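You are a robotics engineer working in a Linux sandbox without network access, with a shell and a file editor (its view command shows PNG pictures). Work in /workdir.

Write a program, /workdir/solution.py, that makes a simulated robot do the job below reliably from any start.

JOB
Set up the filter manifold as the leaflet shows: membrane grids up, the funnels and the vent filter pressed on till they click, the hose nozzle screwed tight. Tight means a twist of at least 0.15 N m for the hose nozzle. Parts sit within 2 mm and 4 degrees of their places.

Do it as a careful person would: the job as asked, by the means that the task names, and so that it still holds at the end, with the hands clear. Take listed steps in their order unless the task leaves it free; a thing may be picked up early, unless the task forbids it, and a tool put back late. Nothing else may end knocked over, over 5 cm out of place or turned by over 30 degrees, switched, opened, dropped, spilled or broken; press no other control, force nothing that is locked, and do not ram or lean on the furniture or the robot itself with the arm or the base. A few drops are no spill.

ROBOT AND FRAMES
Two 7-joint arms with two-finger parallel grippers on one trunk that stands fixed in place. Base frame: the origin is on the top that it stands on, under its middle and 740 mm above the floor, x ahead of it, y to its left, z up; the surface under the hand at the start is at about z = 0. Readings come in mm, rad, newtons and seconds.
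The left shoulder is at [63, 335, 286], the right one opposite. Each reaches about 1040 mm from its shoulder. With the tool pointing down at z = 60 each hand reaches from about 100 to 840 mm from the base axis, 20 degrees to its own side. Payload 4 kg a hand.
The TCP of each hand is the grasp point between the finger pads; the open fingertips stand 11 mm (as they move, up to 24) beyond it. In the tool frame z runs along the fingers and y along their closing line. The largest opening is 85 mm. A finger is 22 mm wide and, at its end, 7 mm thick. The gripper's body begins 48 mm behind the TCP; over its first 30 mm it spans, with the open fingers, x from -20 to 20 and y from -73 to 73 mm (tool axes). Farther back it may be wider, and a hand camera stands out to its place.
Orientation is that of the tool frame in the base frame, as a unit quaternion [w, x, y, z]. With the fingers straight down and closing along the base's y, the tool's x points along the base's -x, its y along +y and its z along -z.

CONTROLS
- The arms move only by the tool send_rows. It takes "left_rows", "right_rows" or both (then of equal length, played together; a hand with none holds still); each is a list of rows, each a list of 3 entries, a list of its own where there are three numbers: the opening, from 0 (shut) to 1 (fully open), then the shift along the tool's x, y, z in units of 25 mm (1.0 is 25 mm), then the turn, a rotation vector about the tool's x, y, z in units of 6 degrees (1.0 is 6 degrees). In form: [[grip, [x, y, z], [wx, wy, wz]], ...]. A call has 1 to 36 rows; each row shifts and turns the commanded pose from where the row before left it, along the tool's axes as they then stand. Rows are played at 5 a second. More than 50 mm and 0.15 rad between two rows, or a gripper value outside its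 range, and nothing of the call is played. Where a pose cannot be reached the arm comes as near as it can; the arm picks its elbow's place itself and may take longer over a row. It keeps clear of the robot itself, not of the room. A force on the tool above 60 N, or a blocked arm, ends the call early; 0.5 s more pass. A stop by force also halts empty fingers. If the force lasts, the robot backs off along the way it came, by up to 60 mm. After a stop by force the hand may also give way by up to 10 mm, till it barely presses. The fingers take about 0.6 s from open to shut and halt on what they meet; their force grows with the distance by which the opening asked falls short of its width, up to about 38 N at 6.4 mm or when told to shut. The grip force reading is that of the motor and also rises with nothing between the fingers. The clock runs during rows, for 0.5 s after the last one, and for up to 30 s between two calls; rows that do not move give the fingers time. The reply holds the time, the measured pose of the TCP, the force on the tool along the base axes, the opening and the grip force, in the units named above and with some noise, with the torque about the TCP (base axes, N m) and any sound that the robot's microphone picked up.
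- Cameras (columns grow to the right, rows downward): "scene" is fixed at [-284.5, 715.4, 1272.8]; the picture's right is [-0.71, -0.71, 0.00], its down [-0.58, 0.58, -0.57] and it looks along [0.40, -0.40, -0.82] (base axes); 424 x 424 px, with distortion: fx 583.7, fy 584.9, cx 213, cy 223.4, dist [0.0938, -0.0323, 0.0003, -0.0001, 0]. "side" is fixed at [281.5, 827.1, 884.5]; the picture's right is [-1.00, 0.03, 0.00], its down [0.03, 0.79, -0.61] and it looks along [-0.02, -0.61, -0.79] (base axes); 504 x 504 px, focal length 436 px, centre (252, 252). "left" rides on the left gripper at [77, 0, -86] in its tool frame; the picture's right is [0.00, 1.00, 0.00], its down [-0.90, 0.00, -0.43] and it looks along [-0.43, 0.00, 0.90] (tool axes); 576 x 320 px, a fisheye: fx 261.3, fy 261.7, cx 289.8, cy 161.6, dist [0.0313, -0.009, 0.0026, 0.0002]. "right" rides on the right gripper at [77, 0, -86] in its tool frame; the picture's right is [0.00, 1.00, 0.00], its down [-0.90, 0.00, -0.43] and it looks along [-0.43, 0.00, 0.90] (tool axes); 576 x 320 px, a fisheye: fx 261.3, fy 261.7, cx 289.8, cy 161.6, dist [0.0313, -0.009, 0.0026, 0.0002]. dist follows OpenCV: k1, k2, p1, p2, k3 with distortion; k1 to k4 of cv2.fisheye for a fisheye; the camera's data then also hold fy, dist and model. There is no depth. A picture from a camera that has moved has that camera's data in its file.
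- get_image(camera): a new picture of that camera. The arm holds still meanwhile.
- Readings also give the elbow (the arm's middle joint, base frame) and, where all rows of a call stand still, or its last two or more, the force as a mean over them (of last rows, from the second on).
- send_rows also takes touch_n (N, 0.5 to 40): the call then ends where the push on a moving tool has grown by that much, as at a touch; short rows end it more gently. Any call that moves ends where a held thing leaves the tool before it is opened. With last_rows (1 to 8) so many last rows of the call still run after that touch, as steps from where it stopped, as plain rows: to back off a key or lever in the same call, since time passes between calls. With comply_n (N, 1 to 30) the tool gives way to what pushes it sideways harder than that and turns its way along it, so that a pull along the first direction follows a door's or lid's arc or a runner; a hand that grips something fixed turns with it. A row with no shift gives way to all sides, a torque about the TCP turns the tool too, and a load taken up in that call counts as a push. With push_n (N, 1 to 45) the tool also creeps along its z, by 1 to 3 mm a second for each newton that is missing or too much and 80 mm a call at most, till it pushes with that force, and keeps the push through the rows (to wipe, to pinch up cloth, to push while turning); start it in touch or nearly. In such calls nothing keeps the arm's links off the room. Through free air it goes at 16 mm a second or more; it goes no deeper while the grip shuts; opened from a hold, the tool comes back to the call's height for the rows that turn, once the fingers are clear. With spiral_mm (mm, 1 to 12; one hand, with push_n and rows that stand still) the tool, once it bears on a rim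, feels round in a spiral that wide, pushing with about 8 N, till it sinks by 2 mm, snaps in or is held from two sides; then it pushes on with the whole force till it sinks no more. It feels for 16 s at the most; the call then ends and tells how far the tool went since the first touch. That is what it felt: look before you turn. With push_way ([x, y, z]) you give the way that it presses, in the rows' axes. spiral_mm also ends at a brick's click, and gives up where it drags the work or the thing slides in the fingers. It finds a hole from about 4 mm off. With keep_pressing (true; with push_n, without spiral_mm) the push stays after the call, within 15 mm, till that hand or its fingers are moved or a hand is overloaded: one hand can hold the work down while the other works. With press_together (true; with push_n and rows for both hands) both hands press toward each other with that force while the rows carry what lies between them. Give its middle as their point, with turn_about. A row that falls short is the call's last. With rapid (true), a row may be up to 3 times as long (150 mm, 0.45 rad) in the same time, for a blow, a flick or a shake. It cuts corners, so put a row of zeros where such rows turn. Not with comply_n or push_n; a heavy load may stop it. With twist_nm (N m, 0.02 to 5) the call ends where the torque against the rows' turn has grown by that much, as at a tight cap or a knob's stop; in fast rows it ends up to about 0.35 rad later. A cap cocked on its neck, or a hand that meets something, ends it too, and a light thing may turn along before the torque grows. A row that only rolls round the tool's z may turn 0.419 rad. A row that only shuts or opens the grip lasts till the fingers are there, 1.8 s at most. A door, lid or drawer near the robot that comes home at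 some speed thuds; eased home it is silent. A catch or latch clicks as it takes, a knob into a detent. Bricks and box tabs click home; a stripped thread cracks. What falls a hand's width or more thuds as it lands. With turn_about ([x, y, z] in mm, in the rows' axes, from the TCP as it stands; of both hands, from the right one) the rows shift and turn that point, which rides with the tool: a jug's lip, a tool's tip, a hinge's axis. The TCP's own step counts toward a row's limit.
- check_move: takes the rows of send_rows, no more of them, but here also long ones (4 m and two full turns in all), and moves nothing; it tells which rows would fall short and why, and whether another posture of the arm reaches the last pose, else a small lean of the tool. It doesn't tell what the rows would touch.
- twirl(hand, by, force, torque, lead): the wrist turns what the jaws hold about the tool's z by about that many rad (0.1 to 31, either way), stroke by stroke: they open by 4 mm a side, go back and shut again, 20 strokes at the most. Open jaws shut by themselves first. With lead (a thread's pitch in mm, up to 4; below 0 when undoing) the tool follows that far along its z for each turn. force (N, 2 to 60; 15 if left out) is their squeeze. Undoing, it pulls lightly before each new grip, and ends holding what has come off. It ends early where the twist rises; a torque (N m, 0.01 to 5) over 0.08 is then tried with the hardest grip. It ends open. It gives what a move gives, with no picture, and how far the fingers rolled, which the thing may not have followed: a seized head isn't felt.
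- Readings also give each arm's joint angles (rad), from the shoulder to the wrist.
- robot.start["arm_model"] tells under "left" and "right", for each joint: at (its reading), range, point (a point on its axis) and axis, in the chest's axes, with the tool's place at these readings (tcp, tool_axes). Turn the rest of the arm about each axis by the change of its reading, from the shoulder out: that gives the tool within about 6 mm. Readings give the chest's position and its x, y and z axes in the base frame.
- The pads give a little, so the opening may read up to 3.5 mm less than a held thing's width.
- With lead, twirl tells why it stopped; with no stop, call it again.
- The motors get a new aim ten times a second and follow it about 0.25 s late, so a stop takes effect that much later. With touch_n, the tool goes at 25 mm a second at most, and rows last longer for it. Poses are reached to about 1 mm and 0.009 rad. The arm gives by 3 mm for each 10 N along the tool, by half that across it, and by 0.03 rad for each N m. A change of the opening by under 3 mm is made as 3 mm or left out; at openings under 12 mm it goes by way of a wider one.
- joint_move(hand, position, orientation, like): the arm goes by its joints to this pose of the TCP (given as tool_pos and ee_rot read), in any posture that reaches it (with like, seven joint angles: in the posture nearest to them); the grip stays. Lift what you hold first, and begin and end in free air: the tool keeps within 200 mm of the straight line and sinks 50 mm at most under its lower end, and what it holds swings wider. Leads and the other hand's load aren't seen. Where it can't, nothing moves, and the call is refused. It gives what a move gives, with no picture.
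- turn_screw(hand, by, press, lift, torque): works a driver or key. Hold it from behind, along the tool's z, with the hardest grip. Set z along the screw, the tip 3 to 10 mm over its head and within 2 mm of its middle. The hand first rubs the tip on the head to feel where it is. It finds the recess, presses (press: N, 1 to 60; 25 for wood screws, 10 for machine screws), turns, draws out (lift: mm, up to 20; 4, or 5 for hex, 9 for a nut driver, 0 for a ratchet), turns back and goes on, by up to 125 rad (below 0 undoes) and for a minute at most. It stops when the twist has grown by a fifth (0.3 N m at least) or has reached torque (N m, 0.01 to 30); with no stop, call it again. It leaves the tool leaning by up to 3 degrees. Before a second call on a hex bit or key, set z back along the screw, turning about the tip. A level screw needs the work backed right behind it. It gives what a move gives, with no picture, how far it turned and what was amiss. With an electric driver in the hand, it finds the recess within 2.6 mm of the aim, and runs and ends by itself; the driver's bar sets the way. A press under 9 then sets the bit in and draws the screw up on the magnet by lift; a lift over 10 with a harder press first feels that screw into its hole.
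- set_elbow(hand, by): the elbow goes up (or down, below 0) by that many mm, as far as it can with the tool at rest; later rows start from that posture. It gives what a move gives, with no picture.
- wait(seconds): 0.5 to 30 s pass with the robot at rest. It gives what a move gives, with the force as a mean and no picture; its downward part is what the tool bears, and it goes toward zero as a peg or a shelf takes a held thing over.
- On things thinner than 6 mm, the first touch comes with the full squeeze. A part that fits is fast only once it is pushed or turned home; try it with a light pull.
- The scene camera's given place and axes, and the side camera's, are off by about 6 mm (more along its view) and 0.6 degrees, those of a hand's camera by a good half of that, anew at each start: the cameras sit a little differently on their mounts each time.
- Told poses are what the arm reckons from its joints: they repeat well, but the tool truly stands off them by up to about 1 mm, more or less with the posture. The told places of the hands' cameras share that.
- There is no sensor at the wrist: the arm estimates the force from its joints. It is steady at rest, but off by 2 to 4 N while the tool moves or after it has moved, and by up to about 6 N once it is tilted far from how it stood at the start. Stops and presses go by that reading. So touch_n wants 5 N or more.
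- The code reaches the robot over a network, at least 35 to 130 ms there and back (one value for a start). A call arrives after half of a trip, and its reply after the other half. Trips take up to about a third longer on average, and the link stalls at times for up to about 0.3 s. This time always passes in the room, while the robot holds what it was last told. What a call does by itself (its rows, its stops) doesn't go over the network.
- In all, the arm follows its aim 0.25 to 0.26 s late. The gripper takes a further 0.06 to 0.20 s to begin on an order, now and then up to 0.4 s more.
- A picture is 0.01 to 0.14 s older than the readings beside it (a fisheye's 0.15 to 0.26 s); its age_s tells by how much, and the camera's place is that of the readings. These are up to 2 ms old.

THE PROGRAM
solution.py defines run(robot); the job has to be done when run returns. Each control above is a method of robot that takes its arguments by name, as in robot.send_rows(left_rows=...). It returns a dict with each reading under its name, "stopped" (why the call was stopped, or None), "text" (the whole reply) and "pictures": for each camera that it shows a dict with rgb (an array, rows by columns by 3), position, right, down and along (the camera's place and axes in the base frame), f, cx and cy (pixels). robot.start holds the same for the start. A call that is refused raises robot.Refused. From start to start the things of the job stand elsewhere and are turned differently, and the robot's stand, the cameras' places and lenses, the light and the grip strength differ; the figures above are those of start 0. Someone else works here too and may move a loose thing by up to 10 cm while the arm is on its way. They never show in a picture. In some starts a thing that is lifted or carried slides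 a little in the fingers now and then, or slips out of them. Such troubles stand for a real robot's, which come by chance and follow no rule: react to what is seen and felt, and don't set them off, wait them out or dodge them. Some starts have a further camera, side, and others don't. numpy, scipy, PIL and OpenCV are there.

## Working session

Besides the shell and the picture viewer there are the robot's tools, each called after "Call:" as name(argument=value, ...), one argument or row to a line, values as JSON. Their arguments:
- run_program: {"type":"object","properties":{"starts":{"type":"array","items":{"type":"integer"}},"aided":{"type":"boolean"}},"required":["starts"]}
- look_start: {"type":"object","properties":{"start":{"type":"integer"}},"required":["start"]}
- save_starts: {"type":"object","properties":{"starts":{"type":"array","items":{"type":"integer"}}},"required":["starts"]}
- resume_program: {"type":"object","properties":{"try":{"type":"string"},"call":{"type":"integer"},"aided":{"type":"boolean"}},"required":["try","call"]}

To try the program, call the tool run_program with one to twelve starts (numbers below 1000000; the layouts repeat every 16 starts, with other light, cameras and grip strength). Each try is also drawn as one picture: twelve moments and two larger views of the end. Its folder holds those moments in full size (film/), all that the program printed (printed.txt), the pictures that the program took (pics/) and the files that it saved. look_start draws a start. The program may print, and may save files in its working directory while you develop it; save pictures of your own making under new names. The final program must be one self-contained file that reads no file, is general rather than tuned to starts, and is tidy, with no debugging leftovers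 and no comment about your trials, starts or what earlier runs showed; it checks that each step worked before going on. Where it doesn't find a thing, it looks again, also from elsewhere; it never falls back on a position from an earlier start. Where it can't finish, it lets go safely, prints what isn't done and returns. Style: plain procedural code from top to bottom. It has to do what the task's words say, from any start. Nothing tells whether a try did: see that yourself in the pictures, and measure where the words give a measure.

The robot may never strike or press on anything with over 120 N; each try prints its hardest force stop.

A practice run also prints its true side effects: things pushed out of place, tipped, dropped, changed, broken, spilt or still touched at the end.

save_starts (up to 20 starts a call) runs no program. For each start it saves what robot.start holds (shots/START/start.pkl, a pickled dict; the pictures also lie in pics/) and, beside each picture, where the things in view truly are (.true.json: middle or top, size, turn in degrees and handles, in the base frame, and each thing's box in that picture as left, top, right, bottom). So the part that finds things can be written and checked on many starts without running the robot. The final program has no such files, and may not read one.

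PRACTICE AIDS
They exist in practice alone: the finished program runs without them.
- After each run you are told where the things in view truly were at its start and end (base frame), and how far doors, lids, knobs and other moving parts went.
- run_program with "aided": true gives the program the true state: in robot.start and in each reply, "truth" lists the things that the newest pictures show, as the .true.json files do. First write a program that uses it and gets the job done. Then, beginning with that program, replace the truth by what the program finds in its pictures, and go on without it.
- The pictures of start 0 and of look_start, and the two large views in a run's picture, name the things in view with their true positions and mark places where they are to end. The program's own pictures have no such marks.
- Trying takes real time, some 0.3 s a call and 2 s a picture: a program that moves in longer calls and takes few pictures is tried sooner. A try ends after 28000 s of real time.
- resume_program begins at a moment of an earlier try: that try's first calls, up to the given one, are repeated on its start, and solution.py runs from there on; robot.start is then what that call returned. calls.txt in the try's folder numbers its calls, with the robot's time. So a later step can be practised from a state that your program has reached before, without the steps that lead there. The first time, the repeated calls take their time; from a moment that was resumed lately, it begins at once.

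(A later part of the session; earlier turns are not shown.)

```bash
cd /workdir/dev && ls && cat build.sh && wc -l a_head.py b_motion.py c_vision.py d_find.py e_plan.py f_job.py hook.py && ./build.sh && wc -l ../solution.py
```

```text
a_head.py
b_motion.py
ba0.py
ba1.py
ba2.py
build.sh
c_vision.py
cal.pkl
cam0.py
col.py
common.py
d_find.py
digest.py
e_plan.py
ed.py
f_job.py
hook.py
lay.py
lib0.py
lib1.py
mkreplay.sh
old
sh.py
su.py
t1.py
t10.py
t11.py
t12.py
t13.py
t14.py
t15.py
t16.py
t17.py
t18.py
t19.py
t2.py
t20.py
t21.py
t22.py
t23.py
t24.py
t3.py
t30.py
t31.py
t32.py
t33.py
t34.py
t35.py
t36.py
t37.py
t38.py
t39.py
t4.py
t40.py
t41.py
t42.py
t43.py
t44.py
t45.py
t46.py
t47.py
t48.py
t49.py
t5.py
t50.py
t51.py
t52.py
t53.py
t6.py
t7.py
t8.py
t9.py
t_survey.py
t_survey2.py
vt.py
walls.py
x_drop.py
x_first.py
x_jm.py
x_nofunnel.py
x_nozzle.py
x_rand.py
x_replay.py
x_screw.py
x_sw.py
x_sw2.py
x_sw3.py
x_sw4.py
x_under.py
x_unw.py
#!/bin/bash
cd /workdir/dev
if [ "$1" = final ]; then cat a_head.py b_motion.py c_vision.py d_find.py e_plan.py f_job.py | grep -v '#D$' > ../solution.py
else cat a_head.py b_motion.py c_vision.py d_find.py e_plan.py f_job.py hook.py $* > ../solution.py; fi
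python3 -m py_compile ../solution.py && wc -l ../solution.py
  169 a_head.py
  198 b_motion.py
  225 c_vision.py
  160 d_find.py
  310 e_plan.py
  658 f_job.py
   46 hook.py
 1766 total
1766 ../solution.py
1766 ../solution.py
```

```bash
cd /workdir/dev && cat a_head.py b_motion.py
```

```text
"""Sets up the filter manifold: hose nozzle, vent filter, bungs, bases, membranes, funnels.

Lengths are in mm and angles in degrees. A tool pose is [x, y, z, yaw, lean, roll]: yaw is the
heading of the hand's camera side, and a positive lean lifts that side. Every part is a body of
revolution, given by its foot (the middle of its underside) and its axis.
"""
from types import SimpleNamespace as Record

import cv2
import numpy as np
from scipy.optimize import least_squares
from scipy.spatial.transform import Rotation

HANDS = ('left', 'right')
OTHER = {'left': 'right', 'right': 'left'}
SIDE = {'left': 1, 'right': -1}
COLUMN = {'left': np.array([60., 330.]), 'right': np.array([60., -330.])}
UP = np.array([0., 0., 1.])
FLIP = np.diag([1., -1., -1.])
CAMERA = np.array([77., 0., -86.])  # in the tool frame
WRIST = 309.5  # behind the TCP
TRAVEL_HEIGHT = 300
SWING_HEIGHT = 380  # height at which an arm may change its posture
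MEETING = np.array([340., 0., 420.])  # where a part passes from hand to hand
HOVER = 55  # height over a grip from which the part is looked at
SPARE = 14  # how much wider than a part the fingers open
STROKE = 45  # turn of one screwing stroke
THREAD = 1170  # turn that takes the hose nozzle over its whole thread
TWIST = 0.2  # N m to which the hose nozzle is tightened

# outline: the cut through the body as (radius, height); rings: the circles that show as edges;
# tinted: circles that show its colour.
SHAPES = {
    'cup': Record(
        outline=[(0, 85), (12.6, 85), (12.6, 100.5), (14, 102), (18, 102), (18, 78.5), (0, 78.5)],
        rings=[(18, 102), (12.6, 100.5), (18, 78.5)], colour='grey', tinted=[(15.5, 102)]),
    'stud': Record(
        outline=[(0, 79), (5, 79), (5, 68), (11, 68), (11, 58), (0, 58)],
        rings=[(5, 79), (11, 68)], colour='grey', tinted=[(3, 79), (8, 68)]),
    'socket': Record(
        outline=[(0, 63), (4.2, 63), (4.2, 74.5), (5.5, 76), (9.2, 76), (9.2, 58), (0, 58)],
        rings=[(9.2, 76), (4.3, 74.5)], colour='grey', tinted=[(7, 76)]),
    'hose nozzle': Record(
        outline=[(0, 30), (3.3, 30), (3.3, 42), (5.2, 42), (5.5, 20), (14, 16), (14, 0), (0, 0)],
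        rings=[(14, 16), (14, 0), (5.2, 42), (3.3, 42)], colour='yellow', tinted=[(10, 8), (3, 27)]),
    'vent filter': Record(
        outline=[(0, 45), (3.3, 45), (3.3, 29), (19, 27), (19, 17), (3.3, 15), (3.3, 0), (0, 0)],
        rings=[(19, 27), (19, 17), (3.3, 45)], colour='yellow', tinted=[(16, 22)]),
    'bung': Record(
        outline=[(4.7, 0), (4.7, 29), (5.5, 30), (17.4, 30), (17.4, 15), (11.7, 15), (11.3, 0)],
        rings=[(17.4, 30), (5.1, 29.4), (17.3, 15.2), (11.3, 0), (4.7, 0)], colour='red', tinted=[(14, 22), (9, 7)]),
    'filter base': Record(
        outline=[(0, 43), (21, 43), (21, 46), (23.9, 46), (23.9, 32), (4, 32), (4, 0), (0, 0)],
        rings=[(23.8, 46), (21, 45.8), (23.9, 32), (3.2, 43.4)], colour='white', tinted=[(20, 39), (10, 39)]),
    'membrane': Record(
        outline=[(0, 6), (20, 6), (20, 0), (0, 0)],
        rings=[(20, 6), (20, 0)], colour='white', tinted=[(17, 3), (8, 3)]),
    'covered base': Record(
        outline=[(0, 6), (20, 6), (20, 3), (23.9, 3), (23.9, -11), (0, -11)],
        rings=[(20, 6), (23.8, 3), (23.9, -11)], colour='white', tinted=[(17, 6), (8, 6)]),
    'funnel': Record(
        outline=[(0, 10.3), (27.3, 10.3), (28.5, 68), (27.1, 0), (0, 0)],
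        rings=[(28.5, 68), (26.6, 68), (27.1, 0), (27.2, 10), (17.8, 10.3)], colour='clear', tinted=[(25, 8), (25, 60)]),
}

# width: across the gripped band; band: the heights of that band; low: the lowest place for a
# fingertip; waist: the height at which it is held for turning over; stands: the foot's height where
# the part is laid out; entry, bears and seat: the foot's height where it passes its support's rim,
# where it comes to bear and where it is home; clear: the least score that counts as seeing it.
PARTS = {
    'hose nozzle': Record(width=28, band=(0, 16), low=2, waist=8, stands=0, entry=79, bears=73, seat=68, clear=0.4),
    'vent filter': Record(width=38, band=(17, 27), low=15, waist=22, stands=5, entry=76, bears=64, seat=63, clear=0.4),
    'bung': Record(width=35, band=(15, 30), low=17, waist=22, stands=0, entry=102, bears=86, seat=86, clear=0.4),
    'filter base': Record(width=48, band=(32, 46), low=27, waist=39, stands=5, entry=116, bears=88, seat=88, clear=0.5),
    'membrane': Record(width=40, band=(0, 6), low=0.5, waist=3, stands=22, entry=134, bears=133.5, seat=131, clear=0.7),
    'funnel': Record(width=57, band=(42, 68), low=42, waist=24, stands=0, entry=137, bears=128.5, seat=127, clear=0.35),
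}
RESTING = ('bung', 'filter base', 'membrane')  # the parts that neither click nor screw on
RIMS = {'vent filter': 12, 'funnel': 27.5}  # the parts that click, and the radius at which their top bears a finger

# What stands under each laid-out part: a block's half length, half width and top, and a post's radius and top.
STANDS = {'vent filter': ([0, 0, 0], 35, 18), 'filter base': ([33, 25, 26], 0, 0), 'membrane': ([33, 25, 7], 13, 22)}

# Half of the manifold's pipe and one of its legs, as boxes (low and high corner) in its own frame.
BODY = [([-9, -10.5, 33], [200, 10.5, 63]), ([-9, -15, 37.5], [200, 15, 63]),
        ([192, -50, 0], [208, 50, 30]), ([192, -34, 0], [208, 34, 70])]

# Ports go by their distance from the manifold's middle toward the vent.
PORTS = {-165: 'stud', -100: 'cup', 0: 'cup', 100: 'cup', 165: 'socket'}
STACKS = {'stud': ['hose nozzle'], 'socket': ['vent filter'], 'cup': ['bung', 'filter base', 'membrane', 'funnel']}
STEPS = [(kind, port) for kind in PARTS for port, name in PORTS.items() if kind in STACKS[name]]

# Places (x, y, yaw) from which the left hand looks over its side of the table, in rounds; the right hand mirrors them.
LOOKOUTS = [[(300, 110, 0), (300, 330, 0), (270, 540, 0)],
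            [(130, 600, 70), (430, 480, 20), (230, 150, -70)],
            [(400, 0, -30), (400, 280, 120), (330, 660, 40)]]

job = Record()


# ---------------------------------------------------------------- geometry

def wrap(angle):
    return (angle + 180) % 360 - 180


def unit(vector):
    return vector / (np.linalg.norm(vector, axis=-1, keepdims=True) + 1e-12)


def heading(angle):
    return np.stack([np.cos(np.radians(angle)), np.sin(np.radians(angle)), 0 * np.asarray(angle)], -1)


def angle_between(a, b):
    return np.degrees(np.arccos(np.clip(a @ b, -1, 1)))


def turn_about_z(angle):
    return Rotation.from_euler('z', angle, degrees=True).as_matrix()


def grid(*ranges):
    return np.stack(np.meshgrid(*ranges, indexing='ij'), -1).reshape(-1, len(ranges)).astype(float)


def frame_of(axis):
    """The base axes, tipped the shortest way till their z lies along the given axis."""
    hinge = unit(np.cross(UP, axis) + [1e-7, 0, 0])
    return Rotation.from_rotvec(hinge * angle_between(axis, UP), degrees=True).as_matrix()


def circles(rings, count):
    spokes = heading(np.arange(count) * 360 / count)
    return np.vstack([radius * spokes + height * UP for radius, height in rings])


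def hull_of(kind, foot, axis):
    """Points on the circles of a body's outline, circle by circle."""
    return foot + circles(SHAPES[kind].outline, 24) @ frame_of(axis).T


def middle_of(kind):
    return np.mean([height for _, height in SHAPES[kind].tinted])


def centre_of(thing):
    return thing.foot + middle_of(thing.kind) * thing.axis


def axes_of(pose):
    angles = np.asarray(pose, float)[..., 3:] * [1, -1, 1]
    return Rotation.from_euler('ZYX', angles, degrees=True).as_matrix() @ FLIP


def pose_of(place, axes):
    x, y, z = np.moveaxis(axes, -1, 0)
    angles = [np.arctan2(x[..., 1], x[..., 0]), np.arcsin(x[..., 2].clip(-1, 1)), np.arctan2(-y[..., 2], -z[..., 2])]
    return np.concatenate([place, np.degrees(np.stack(angles, -1))], -1)


def bearing(hand, place):
    offset = np.asarray(place)[..., :2] - COLUMN[hand]
    return np.degrees(np.arctan2(offset[..., 1], offset[..., 0]))


def fingertip(width):
    """How far the fingertips stand beyond the TCP at this opening."""
    return np.sqrt(57.15 ** 2 - (width / 2 - 4.9) ** 2) - 32


# ---------------------------------------------------------------- moving

def reading(hand, name):
    return np.array(job.reply[f'{hand}_{name}'], float)


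def tool_pose(hand):
    axes = Rotation.from_quat(np.roll(reading(hand, 'ee_rot'), -1)).as_matrix()
    return pose_of(reading(hand, 'tool_pos'), axes)


def shifted(pose, shift):
    return pose + np.concatenate([shift, 0 * shift], -1)


def gap_to(hand, goal):
    gap = goal - tool_pose(hand)
    return np.append(gap[:3], wrap(gap[3:]))


def still_rows(hand, count):
    return [[job.opening[hand] / 85, [0, 0, 0], [0, 0, 0]]] * count


def rows_through(hand, poses, step, turn=7):
    """Rows that follow the line through the poses, in steps of at most so many mm and degrees."""
    change = np.diff(poses, axis=0)
    turning = np.hypot(change[:, 4], np.abs(change[:, 3]) + np.abs(change[:, 5]))
    effort = np.maximum(np.linalg.norm(change[:, :3], axis=1) / step, turning / turn)
    total = np.append(0, np.cumsum(effort + 1e-9))
    marks = np.linspace(0, total[-1], int(total[-1]) + 2)
    poses = np.stack([np.interp(marks, total, column) for column in np.transpose(poses)], 1)
    axes = axes_of(poses)
    shifts = np.einsum('nij,ni->nj', axes[:-1], np.diff(poses[:, :3], axis=0)) / 25
    turns = Rotation.from_matrix(axes[:-1].transpose(0, 2, 1) @ axes[1:]).as_rotvec(degrees=True) / 6
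    return [[job.opening[hand] / 85, shift.tolist(), turn.tolist()] for shift, turn in zip(shifts, turns)]


def rows_to(hand, goals, step, turn=7):
    poses = np.vstack([tool_pose(hand), goals])
    poses[:, 3:] = np.unwrap(poses[:, 3:], period=360, axis=0)
    return rows_through(hand, poses, step, turn)


def send(hand, rows, **options):
    """Plays the rows; gives why they were stopped, or None."""
    for first in range(0, len(rows), 36):
        job.reply = job.robot.send_rows(**{f'{hand}_rows': rows[first:first + 36]}, **options)
        job.clicked |= any(sound in job.reply['text'] for sound in ('snap', 'click'))
        if job.reply['stopped']:
            break
    if 'left the tool' in (job.reply['stopped'] or ''):
        job.lost_at = reading(hand, 'tool_pos')
        say('  SLIP', job.lost_at)  #D
    return job.reply['stopped']


def move(hand, goals, step=20, **options):
    return send(hand, rows_to(hand, goals, step) + still_rows(hand, 1), **options)


def nudge(hand, shift, step=20, **options):
    return move(hand, shifted(tool_pose(hand), shift), step, **options)


def settle(hand, goal):
    """Goes to the pose and works off what the joints leave of the way."""
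    stopped = move(hand, goal, 10)
    for _ in range(5):
        gap = gap_to(hand, goal)
        if stopped or (np.hypot(gap[0], gap[1]) < 0.35 and abs(gap[2]) < 0.6 and np.abs(gap[4:]).max() < 0.5):
            break
        stopped = move(hand, tool_pose(hand) + 0.6 * gap)
    return stopped


def set_opening(hand, width):
    job.opening[hand] = float(np.clip(width, 0, 85))
    send(hand, still_rows(hand, 2))


def natural_joints(hand, poses):
    """The joint angles that reach the poses with the elbow at its highest, and how far the wrist
    then stands from the shoulder, in all and seen from above."""
    axes = axes_of(poses)
    wrist = poses[..., :3] - WRIST * axes[..., 2]
    out, rise = np.linalg.norm(wrist[..., :2] - COLUMN[hand], axis=-1), wrist[..., 2] - 286
    span = np.hypot(out, rise)
    elbow = np.degrees(np.arccos(np.clip((span ** 2 - 421 ** 2 - 314 ** 2) / (2 * 421 * 314), -1, 1)))
    inner = np.arccos(np.clip((span ** 2 + 421 ** 2 - 314 ** 2) / (2 * 421 * span), -1, 1))
    shoulder, swing = np.degrees(np.arctan2(out, rise) - inner), bearing(hand, wrist)
    forearm = Rotation.from_euler('ZY', np.stack([swing, shoulder + elbow], -1), degrees=True).as_matrix()
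    rest = np.swapaxes(forearm, -1, -2) @ axes * [-1, -1, 1]
    first, bend, roll = np.degrees([np.arctan2(rest[..., 1, 2], rest[..., 0, 2]), np.arccos(rest[..., 2, 2].clip(-1, 1)),
                                    np.arctan2(rest[..., 2, 1], -rest[..., 2, 0])])
    side = SIDE[hand]
    return np.stack([-side * swing, shoulder, 0 * swing, elbow, side * first, bend, side * roll], -1), span, out


def swing_to(hand, pose):
    """Goes by the joints to a pose in free air, in the arm's natural posture; says whether it got there.
    Where the robot finds no way, it goes by a place nearby."""
    for shift in np.array([[0, 0, 0], [-35, 0, 0], [-60, 0, 30], [-15, 0, 40], [30, 0, 15], [-20, 0, -25]]):
        near = shifted(pose, shift)
        turn = np.roll(Rotation.from_matrix(axes_of(near)).as_quat(), 1)
        try:
            job.reply = job.robot.joint_move(hand=hand, position=near[:3].tolist(), orientation=turn.tolist(),
                                             like=np.radians(natural_joints(hand, near)[0]).tolist())
        except job.robot.Refused:
            say('  swing refused', near)  #D
            continue
        return not (job.reply['stopped'] or shift.any() and move(hand, pose))
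    return False


def elbow_sag(hand):
    """How far the elbow stands under its highest place."""
    return float(286 + 421 * np.cos(np.radians(natural_joints(hand, tool_pose(hand))[0][1])) - reading(hand, 'elbow')[2])


def raise_elbow(hand):
    """Turning the tool swings the elbow aside; this brings it back up."""
    if elbow_sag(hand) > 25:
        job.reply = job.robot.set_elbow(hand=hand, by=elbow_sag(hand) - 5)


def crossing(hand, start, goal):
    """Poses from start to goal that keep off the columns and the mast and don't wind the wrist up."""
    goal, joints = np.array(goal, float), np.degrees(reading(hand, 'joint angles'))
    wound = -SIDE[hand] * (joints[4] + joints[6])
    wound += wrap(start[3] - bearing(hand, start) - wound)
    goal[3] = start[3] - wound - bearing(hand, start) + bearing(hand, goal) + wrap(goal[3] - bearing(hand, goal))
    poses = np.linspace(start, goal, 60)
    for centre in (COLUMN[hand] + WRIST * axes_of(poses)[:, :2, 2], *COLUMN.values(), np.zeros(2)):
        offset = poses[:, :2] - centre
        gap = np.linalg.norm(offset, axis=1)
        wanted = np.maximum(gap, np.minimum(200, np.linspace(gap[0], gap[-1], len(gap))))
        poses[:, :2] = centre + offset * (wanted / gap)[:, None]
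    return poses


def overhead(pose, height=TRAVEL_HEIGHT):
    """The way from a pose near the work up to this height: back along the tool, then straight up."""
    axes = axes_of(pose)
    back = np.clip((height - pose[..., 2:3]) / -axes[..., 2, 2:], 0, 140)
    clear = shifted(pose, -back * axes[..., 2])
    return np.stack([clear, shifted(clear, np.maximum(height - clear[..., 2:3], 0) * UP)])


def straighten(hand):
    """Unwinds a shoulder that has turned over. With the elbow held aside, the hand goes out or in to where
    the upper arm has to lean the way that it does."""
    say('  straighten', joints_of(hand), job.opening[hand])  #D
    if move(hand, overhead(tool_pose(hand)), 35):
        return
    if elbow_sag(hand) < 35:
        job.reply = job.robot.set_elbow(hand=hand, by=elbow_sag(hand) - 45)
    start, reach = tool_pose(hand), 390 if reading(hand, 'joint angles')[1] > 0 else 210
    swing = bearing(hand, start[:3] - WRIST * axes_of(start)[:, 2])
    turn = np.clip(swing, -60, 60) - swing
    stage = np.array([*COLUMN[hand] + reach * heading(swing + turn)[:2], TRAVEL_HEIGHT, start[3] + turn, 0, 0])
    if not send(hand, rows_through(hand, crossing(hand, start, stage), 25) + still_rows(hand, 1)):
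        raise_elbow(hand)
    say('  straightened', joints_of(hand))  #D


def travel(hand, goal, height=TRAVEL_HEIGHT):
    """Goes up, across and down to the pose; gives why it was stopped, or None."""
    if job.busy == OTHER[hand]:
        park(OTHER[hand])
    job.busy = hand
    first, _, third = np.degrees(reading(hand, 'joint angles')[:3])
    ahead = first + SIDE[hand] * (bearing(hand, tool_pose(hand)) - bearing(hand, goal))
    if max(abs(first), abs(ahead)) > 150 or job.opening[hand] and abs(third) > 115:
        straighten(hand)
        height = TRAVEL_HEIGHT
    start, goal = tool_pose(hand), np.array(goal, float)
    up, down = overhead(start, height), np.vstack([overhead(goal, height)[::-1], goal])
    across = crossing(hand, up[-1], down[0])
    down[:, 3] = across[-1, 3]
    stopped = send(hand, rows_through(hand, np.vstack([start, up, across]), 40 if job.opening[hand] else 25))
    if not stopped:
        raise_elbow(hand)
        stopped = move(hand, down, 35)
    if not stopped and np.abs(gap_to(hand, goal)).max() > 8:
        return 'fell short'
    return stopped


def parking_pose(hand):
    return np.array([170, SIDE[hand] * 620, 330, SIDE[hand] * 70, 0, 0.])


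def park(hand):
    travel(hand, parking_pose(hand))
    job.busy = None
```

```bash
cd /workdir/dev && cat c_vision.py d_find.py
```

```text
# ---------------------------------------------------------------- pictures

def eye_of(view, mount):
    """The camera's place and axes, corrected by the shift and turn of its mount."""
    turn = Rotation.from_rotvec(mount[3:], degrees=True).as_matrix()
    return view.place + view.axes @ mount[:3], view.axes @ turn


def project(view, points, eye=None):
    place, axes = eye or view.eye
    x, y, z = np.moveaxis((points - place) @ axes, -1, 0)
    radius = np.hypot(x, y) + 1e-9
    angle = np.arctan2(radius, z)
    scale = angle * np.polyval(view.lens, angle * angle) / radius
    return np.stack([x * scale, y * scale], -1) * view.focal + view.centre


def sample(layer, pixels):
    """Values of a picture layer; whatever lies outside takes the value of the border."""
    rows = np.clip(np.rint(pixels[..., 1]), 0, layer.shape[0] - 1).astype(int)
    columns = np.clip(np.rint(pixels[..., 0]), 0, layer.shape[1] - 1).astype(int)
    return layer[rows, columns]


def ramp(value, low, high):
    return np.clip((value - low) / (high - low), 0, 1)


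def without(view, bodies, margin):
    """The view with the convex bodies (sets of points) masked out."""
    hidden = np.zeros(view.free.shape, np.uint8)
    for body in bodies:
        hull = cv2.convexHull(np.rint(project(view, body)).astype(np.int32))
        cv2.fillConvexPoly(hidden, hull, 1)
    hidden = cv2.dilate(hidden, np.ones((2 * margin + 1, 2 * margin + 1), np.uint8))
    return Record(**{**vars(view), 'free': view.free & (hidden == 0)})


def camera_of(picture, hand, pose, width):
    """A view that holds no more than the camera of this picture, with the fingers masked out."""
    rows, columns = np.indices(picture['rgb'].shape[:2])
    free = np.hypot(columns - picture['cx'], rows - picture['cy']) < 275
    free[:3] = free[-3:] = False
    axes = Rotation.from_matrix(np.array([picture[name] for name in ('right', 'down', 'along')]).T)
    view = Record(hand=hand, pose=pose, width=width, free=free, place=np.array(picture['position'], float),
                  axes=axes.as_matrix(), lens=np.append(np.array(picture['dist'])[::-1], 1),
                  focal=np.array([picture['f'], picture['fy']]), centre=np.array([picture['cx'], picture['cy']]))
    view.eye = eye_of(view, job.mount[hand])
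    half, tip = width / 2, fingertip(width)
    pad = np.vstack([grid([-11.5, 11.5], [half, half + 8], [tip]),
                     grid([-11.5, 11.5], [half, half + 17], [tip - 20, tip - 38])])
    links = np.vstack([grid([-19, 17], [half + 5, half + 34], [tip - 40]), grid([-19, 17], [8, half + 34], [-50])])
    bodies = [body * [1, side, 1] for body in (pad, links) for side in (1, -1)]
    bodies.append(grid([-20, 20], [-40, 0, 40], [-48, -70]))
    return without(view, [pose[:3] + body @ axes_of(pose).T for body in bodies], 2)


def table_colour(view, rgb):
    """The colour of the table, as the bluer half of it shows in this camera's pictures so far."""
    pixels = project(view, grid(np.arange(0, 381, 10), np.arange(-650, 651, 10), [0]))
    colours, known = sample(rgb, pixels)[sample(view.free, pixels)], job.table_colours[view.hand]
    if len(colours) > 300:
        blueness = colours[:, 2] - colours[:, 0]
        known.append(np.median(colours[blueness >= np.percentile(blueness, 40)], axis=0))
    return np.median(known or [[120, 140, 150]], axis=0).astype(np.float32)


def view_of(picture, hand, pose, width):
    """A picture with its camera, its colours relative to the table's, its edge directions and its colour cues."""
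    view, rgb = camera_of(picture, hand, pose, width), picture['rgb'].astype(np.float32)
    view.rgb = cv2.GaussianBlur(rgb / table_colour(view, rgb), (0, 0), 0.5)
    dx, dy = (cv2.Sobel(view.rgb, -1, *order, scale=1 / 8) for order in ((1, 0), (0, 1)))
    xx, yy, xy = (cv2.GaussianBlur(product.sum(2), (0, 0), 0.7) for product in (dx * dx, dy * dy, dx * dy))
    view.directions = np.stack([xx - yy, 2 * xy], -1) / (xx + yy + 0.05 ** 2)[..., None]
    red, green, blue = np.moveaxis(view.rgb + 0.05, -1, 0)
    pale = ramp(red / blue, 1.9, 1.6)
    lined = cv2.GaussianBlur(np.linalg.norm(cv2.GaussianBlur(view.directions, (0, 0), 1), axis=2), (0, 0), 4)
    view.cues = {'red': ramp(red / green, 1.7, 2.0),
                 'yellow': ramp(green / blue, 1.5, 2.0) * ramp(red / green, 1.9, 1.7),
                 'white': pale * ramp(red / blue, 1.1, 1.2) * ramp(red, 0.7, 1.1),
                 'grey': pale * ramp(red / blue, 1.02, 1.12),
                 'clear': ramp(lined, 0.12, 0.24) * ramp(red / blue, 1.3, 1.2) * ramp(green, 0.45, 0.6)}
    return view


def squeezed(view, pose, ratio):
    """The view in which a round body looks as it does when a hand at this pose squashes it to this ratio."""
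    tool, axes = pose[:3], axes_of(pose)
    squash = axes * [1, ratio, 1] @ axes.T
    return Record(**{**vars(view), 'eye': (tool + np.linalg.solve(squash, view.eye[0] - tool), squash @ view.eye[1])})


def look(hand):
    picture = job.robot.get_image(camera=hand)['pictures'][hand]
    return view_of(picture, hand, tool_pose(hand), float(reading(hand, 'grip_width')))


# ---------------------------------------------------------------- fitting shapes to pictures

def edges_of(view, kind, foot, axis):
    """Points on the edges of a body that face the camera, from its foot, and their normals in the picture."""
    shape, frame = SHAPES[kind], frame_of(axis)
    eye = (view.eye[0] - foot) @ frame
    points, tangents = [], []
    for radius, height in shape.rings:
        spokes = heading(np.linspace(0, 360, int(8 + 1.8 * radius), endpoint=False))
        points.append(radius * spokes + height * UP)
        tangents.append(np.cross(UP, spokes))
    for (r0, z0), (r1, z1) in zip(shape.outline, np.roll(shape.outline, -1, axis=0)):
        if z0 - z1 > 5 and min(r0, r1) > 0:
            cosine = (r0 - (r1 - r0) / (z1 - z0) * (z0 - eye[2])) / (np.hypot(eye[0], eye[1]) + 1e-6)
            for side in (1, -1) if abs(cosine) < 0.8 else ():
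                spoke = heading(np.degrees(np.arctan2(eye[1], eye[0]) + side * np.arccos(cosine)))
                start, end = r0 * spoke + z0 * UP, r1 * spoke + z1 * UP
                points.append(np.linspace(start, end, 2 + int((z0 - z1) / 4))[1:-1])
                tangents.append(np.tile(unit(end - start), (len(points[-1]), 1)))
    points, tangents = np.vstack(points), np.vstack(tangents)
    solid = np.zeros((500, 200), np.uint8)
    cv2.fillPoly(solid, [np.rint(4 * (np.array(shape.outline) + [0, 2])).astype(np.int32)], 1)
    solid = cv2.erode(solid, np.ones((3, 3), np.uint8))
    rays = points[:, None] + unit(eye - points)[:, None] * np.arange(1.5, 80, 0.8)[:, None]
    seen = ~sample(solid, 4 * np.stack([np.hypot(rays[..., 0], rays[..., 1]), rays[..., 2] + 2], -1)).any(1)
    points, tangents = points[seen] @ frame.T, tangents[seen] @ frame.T
    along = unit(project(view, foot + points + 0.1 * tangents) - project(view, foot + points))
    return points, along[:, ::-1] * [1, -1]


def edge_match(views, kind, feet, axis):
    """How well the body's edges show in the views, for each of these nearby feet (0 to 1)."""
    total = count = least = 0
    for view in views:
        points, normals = edges_of(view, kind, feet.mean(0), axis)
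        pixels = project(view, feet[:, None] + points)
        free = sample(view.free, pixels)
        wanted = np.stack([normals[:, 0] ** 2 - normals[:, 1] ** 2, 2 * normals[:, 0] * normals[:, 1]], -1)
        total = total + ((sample(view.directions, pixels) * wanted).sum(2) * free).sum(1)
        count = count + free.sum(1)
        least += 0.5 * len(points)
    return total / np.maximum(count, least)


def match(views, kind, feet, axis):
    """The edge match, lowered where the body's colour doesn't show."""
    shape = SHAPES[kind]
    tinted = circles(shape.tinted, 12) @ frame_of(axis).T
    total = count = 0
    for view in views:
        pixels = project(view, feet[:, None] + tinted)
        free = sample(view.free, pixels)
        total, count = total + (sample(view.cues[shape.colour], pixels) * free).sum(1), count + free.sum(1)
    enough = 0.5 if shape.colour in ('grey', 'clear') else 0.8
    return edge_match(views, kind, feet, axis) * ramp(total / np.maximum(count, 1), 0, enough)


def refine(views, kind, foot, axis, shifts, turns=()):
    """Moves the body onto the nearest edges. Shifts and turns are the ways it may move, each as
    long as its likely size. Gives the foot, the axis and the share of its edges that were met."""
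    ways = np.array([[*way, 0, 0, 0] for way in shifts] + [[0, 0, 0, *np.radians(way)] for way in turns])
    middle = np.mean([height for _, height in SHAPES[kind].rings])
    moved, share = np.zeros(len(ways)), 0
    for reach in (2.5, 2, 1.5, 1, 0.8):
        slopes, misses, clear = [], [], []
        for view in views:
            points, normals = edges_of(view, kind, foot, axis)
            pixels = project(view, foot + points)
            free = sample(view.free, pixels)
            if not free.any():
                continue
            points, normals, pixels = points[free], normals[free], pixels[free]
            steps = np.arange(-45, 46) / 10
            lines = (pixels[:, None] + normals[:, None] * steps[:, None]).astype(np.float32)
            values = cv2.remap(view.rgb, lines[..., 0], lines[..., 1], cv2.INTER_CUBIC)
            contrast = np.linalg.norm(values[:, 10:] - values[:, :-10], axis=2)
            peaks = contrast[:, 1:-1] * (contrast[:, 1:-1] >= np.maximum(contrast[:, :-2], contrast[:, 2:]))
            best = (peaks * np.exp(-0.5 * (steps[6:-6] / reach) ** 2)).argmax(1)
            miss, strength = steps[6:-6][best], peaks[np.arange(len(best)), best]
            motions = ways[:, None, :3] + np.cross(ways[:, None, 3:], points - middle * axis)
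            slopes.append(((project(view, foot + points + 0.01 * motions) - pixels) * normals).sum(2).T / 0.01)
            misses.append(miss)
            clear.append(ramp(strength, 0.03, 0.1))
        if not slopes:
            break
        slopes, misses, clear = np.vstack(slopes), np.concatenate(misses), np.concatenate(clear)
        weights = clear / (1 + (misses / (0.6 * reach)) ** 2) ** 2
        step = np.linalg.solve(slopes.T @ (slopes * weights[:, None]) + np.eye(len(ways)),
                               slopes.T @ (weights * misses) - moved)
        moved += step
        turned = Rotation.from_rotvec(step @ ways[:, 3:]).apply(axis)
        foot, axis = foot + step @ ways[:, :3] + middle * (axis - turned), turned
        share = clear @ ramp(np.abs(misses), 1.4, 0.6) / max(len(clear), 15)
    return foot, axis, share


def grid_shows(view, face, axis):
    """Whether a membrane's grid shows on this face, as waves of its pitch; None if the face is hidden."""
    spots = grid(np.arange(-16, 16, 0.5), np.arange(-16, 16, 0.5), [0]).reshape(64, 64, 3)
    pixels = project(view, face + spots @ frame_of(axis).T).astype(np.float32)
    weights = sample(view.free, pixels) * ramp(np.linalg.norm(spots, axis=2), 17, 12)
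    if weights.mean() < 0.2:
        return None
    shade = cv2.remap(view.rgb.mean(2), pixels[..., 0], pixels[..., 1], cv2.INTER_CUBIC)
    waves = np.abs(np.fft.fft2((shade - cv2.GaussianBlur(shade, (0, 0), 3)) * weights, (128, 128)))
    rates = np.fft.fftfreq(128, 0.5)
    waves = waves[np.abs(np.hypot(rates[:, None], rates) - 0.32) < 0.05]
    say('  grid', waves.max() / np.median(waves))  #D
    return bool(waves.max() > 7 * np.median(waves))


def ring_shows(views, foot, axis):
    """Whether a funnel's blue ring shows at this end of it rather than at the other."""
    ends = foot + circles([(27.5, 5), (27.5, 63)], 48) @ frame_of(axis).T
    colours = np.stack([sample(view.rgb, project(view, ends)) + 0.05 for view in views], 1)
    free = np.stack([sample(view.free, project(view, ends)) for view in views], 1)
    blueness = ramp(colours[..., 0] / colours[..., 2], 0.95, 0.6) * free
    say('  ring', blueness[:48].sum(), blueness[48:].sum())  #D
    return blueness[:48].sum() >= blueness[48:].sum()


def drain_shows(view, face, axis):
    """Whether this face has the dark hole of a filter base in its middle."""
    hole, ring = (sample(view.rgb[..., 1], project(view, face + circles([(radius, 0)], 12) @ frame_of(axis).T))
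                  for radius in (1.5, 9))
    return hole.min() < 0.6 * np.median(ring)


# ---------------------------------------------------------------- finding things

def nearest_views(views, place, count):
    """The nearest views in which neither the fingers nor an arm's column hide this place."""
    usable = []
    for view in views:
        ray = np.linspace(place, view.place, 20)
        hidden = any((np.linalg.norm(ray[:, :2] - column, axis=1) < 50).any() for column in COLUMN.values())
        if not hidden and sample(view.free, project(view, place + circles([(15, 0)], 6))).sum() >= 4:
            usable.append(view)
    return sorted(usable, key=lambda view: np.linalg.norm(view.place - place))[:count]


def coloured_patches(views, kind, height):
    """Middles of the 30 mm squares of the table over which the colour of this kind shows."""
    xs, ys = np.arange(-57, 600, 6), np.arange(-837, 840, 6)
    places = grid(xs, ys, [height])
    total = weight = 0
    for view in views:
        pixels = project(view, places)
        counts = sample(view.free, pixels) / np.linalg.norm(places - view.place, axis=1) ** 2
        total, weight = total + counts * sample(view.cues[SHAPES[kind].colour], pixels), weight + counts
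    level = cv2.blur((total / (weight + 1e-9)).reshape(len(xs), len(ys)), (3, 3))
    level = level.reshape(-1, 5, len(ys) // 5, 5).max(axis=(1, 3))
    return grid(xs[2::5], ys[2::5], [height])[level.ravel() > 0.45]


def best_near(views, kind, foot, axis, reach, step):
    """The best matching foot within a level square round the given one, and its score."""
    offsets = np.arange(-reach, reach + 0.01, step)
    feet = foot + grid(offsets, offsets, [0])
    scores = match(views, kind, feet, axis)
    return scores.max(), feet[scores.argmax()]


def find_all(views, kind, rests, patches, view_count):
    """Things of this kind over the patches, the clearest first. A rest is an axis and a foot height."""
    found = []
    for patch in patches:
        near = nearest_views(views, patch, view_count)
        for axis, height in rests if near else ():
            foot = np.append((patch - middle_of(kind) * axis)[:2], height)
            score, foot = best_near(near, kind, foot, axis, 15, 2)
            score *= (len(near) / view_count) ** 0.25
            found.append(Record(kind=kind, foot=foot, axis=axis, port=None, score=score))
    kept = []
    for thing in sorted(found, key=lambda thing: -thing.score):
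        if thing.score > 0.15 and all(np.linalg.norm(centre_of(thing) - centre_of(other)) > 25 for other in kept):
            kept.append(thing)
    return kept


def rests_of(kind):
    """The axes and foot heights with which a part can rest on the table or in its stand."""
    outline = np.array(SHAPES[kind].outline, np.float32)
    hull = cv2.convexHull(np.vstack([outline, outline * np.float32([-1, 1])]))[:, 0].astype(float)
    rests = [(UP, PARTS[kind].stands)] if PARTS[kind].stands else []
    for start, end in zip(hull, np.roll(hull, -1, axis=0)):
        outward = unit(end - start)[::-1] * [1, -1]
        if np.linalg.norm(end - start) > 12 and outward[0] > -0.01:
            headings = heading(np.arange(0, 360, 20 if outward[0] > 0.01 else 360))
            rests += [(outward[0] * way - outward[1] * UP, outward @ start) for way in headings]
    return rests


def fit_freely(views, kind, place):
    """The best fitting pose of a part that lies in any way near this place."""
    blurred = [Record(**{**vars(view), 'directions': cv2.GaussianBlur(view.directions, (0, 0), 2)}) for view in views]
    centres = place + grid(np.arange(-18, 19, 3), np.arange(-18, 19, 3), np.arange(-15, 26, 5))
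    guesses, fits = [], []
    for tilt in np.radians(np.arange(0, 91 if kind == 'membrane' else 181, 15)):
        for way in heading(np.linspace(0, 360, int(1 + 26 * np.sin(tilt)), endpoint=False)):
            axis = np.sin(tilt) * way + np.cos(tilt) * UP
            feet = centres - middle_of(kind) * axis
            feet = feet[feet[:, 2] > -3 - hull_of(kind, 0, axis)[:, 2].min()]
            if len(feet):
                scores = match(blurred, kind, feet, axis)
                guesses.append((scores.max(), feet[scores.argmax()], axis))
    for _, foot, axis in sorted(guesses, key=lambda guess: -guess[0])[:20]:
        for _ in range(2):
            foot, axis, _ = refine(views, kind, foot, axis, 3 * np.eye(3), 8 * frame_of(axis).T[:2])
        fits.append(Record(kind=kind, foot=foot, axis=axis, port=None, score=match(views, kind, foot[None], axis)[0]))
    return max(fits, key=lambda fit: fit.score)


def port_place(offset, manifold=None):
    """Where a port stands on the table, by its distance from the manifold's middle toward the vent."""
    x, y, angle = job.manifold if manifold is None else manifold
    return np.array([x, y, 0]) + np.multiply.outer(offset, heading(angle))


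def find_manifold(views):
    """The manifold's x, y and heading, from three cups in a row 100 mm apart; None if there are none."""
    cups = find_all(views, 'cup', [(UP, 0)], coloured_patches(views, 'cup', 102), 1)[:12]
    best, manifold = 0.9, None
    for first in cups:
        for last in cups:
            span, middle = last.foot - first.foot, (last.foot + first.foot) / 2
            if abs(np.linalg.norm(span) - 200) < 14 and span[1] > 0:
                score = first.score + last.score + max(
                    cup.score * (np.linalg.norm(cup.foot - middle) < 10) for cup in cups)
                if score > best:
                    best, manifold = score, np.append(middle[:2], np.degrees(np.arctan2(span[1], span[0])))
    return manifold


def calibrate(hand, views):
    """Fits the camera's mount and the manifold to the cups in the views; says whether they agree."""
    for reach in (14, 5, 3):
        sightings = []
        for view in views:
            for offset in (-100, 0, 100):
                top = port_place(offset) + 102 * UP
                if nearest_views([view], top, 1) and angle_between(unit(view.place - top), UP) < 52:
                    _, foot = best_near([view], 'cup', port_place(offset), UP, reach, 1)
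                    foot, _, share = refine([view], 'cup', foot, UP, np.diag([5, 5, reach / 2]))
                    if share > 0.45:
                        sightings.append((view, offset, project(view, foot + 102 * UP)))
        if len(sightings) < 6:
            return False

        def misses(values):
            errors = [(project(view, port_place(offset, values[6:]) + 102 * UP, eye_of(view, values[:6])) - pixel)
                      * np.linalg.norm(view.place - port_place(offset) - 102 * UP) / view.focal
                      for view, offset, pixel in sightings]
            return np.concatenate([*errors, values[:6] / [16, 16, 16, 1, 1, 1]])

        fit = least_squares(misses, np.concatenate([job.mount[hand], job.manifold]), loss='soft_l1', f_scale=0.7)
        job.mount[hand], job.manifold = fit.x[:6], fit.x[6:]
        for view in views:
            view.eye = eye_of(view, job.mount[hand])
    return np.median(np.abs(fit.fun[:-6])) < 0.7


def leaflet_frame(leaflet):
    """The middle of the leaflet's front edge, and its axes: backward, along that edge, up."""
    return np.append(leaflet[:2], 0), np.stack([heading(leaflet[2]), heading(leaflet[2] + 90), UP], 1)


def find_leaflet(views):
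    """The x and y of the middle of the leaflet's front edge, and the heading of its slope."""
    paper = grid([8, 30, 60], np.linspace(-200, 200, 7), [0])
    paper[:, 2] = 1.38 * paper[:, 0]
    beside = np.vstack([grid([-10], np.linspace(-200, 200, 7), [0]), grid([0], [-225, 225], [0])])
    places = grid(np.arange(330, 560, 8), np.arange(-480, 481, 16), [0])
    best, leaflet = -np.inf, None
    for angle in range(-24, 25, 3):
        points = places[:, None] + np.vstack([paper, beside]) @ leaflet_frame([0, 0, angle])[1].T
        total = count = 0
        for view in views:
            pixels = project(view, points)
            free = sample(view.free, pixels)
            total, count = total + free * (sample(view.cues['white'], pixels) - 0.4), count + free
        level = total / np.maximum(count, 1)
        scores = level[:, :len(paper)].sum(1) - 2 * level[:, len(paper):].sum(1)
        if scores.max() > best:
            best, leaflet = scores.max(), np.append(places[scores.argmax(), :2], angle)
    return leaflet
```

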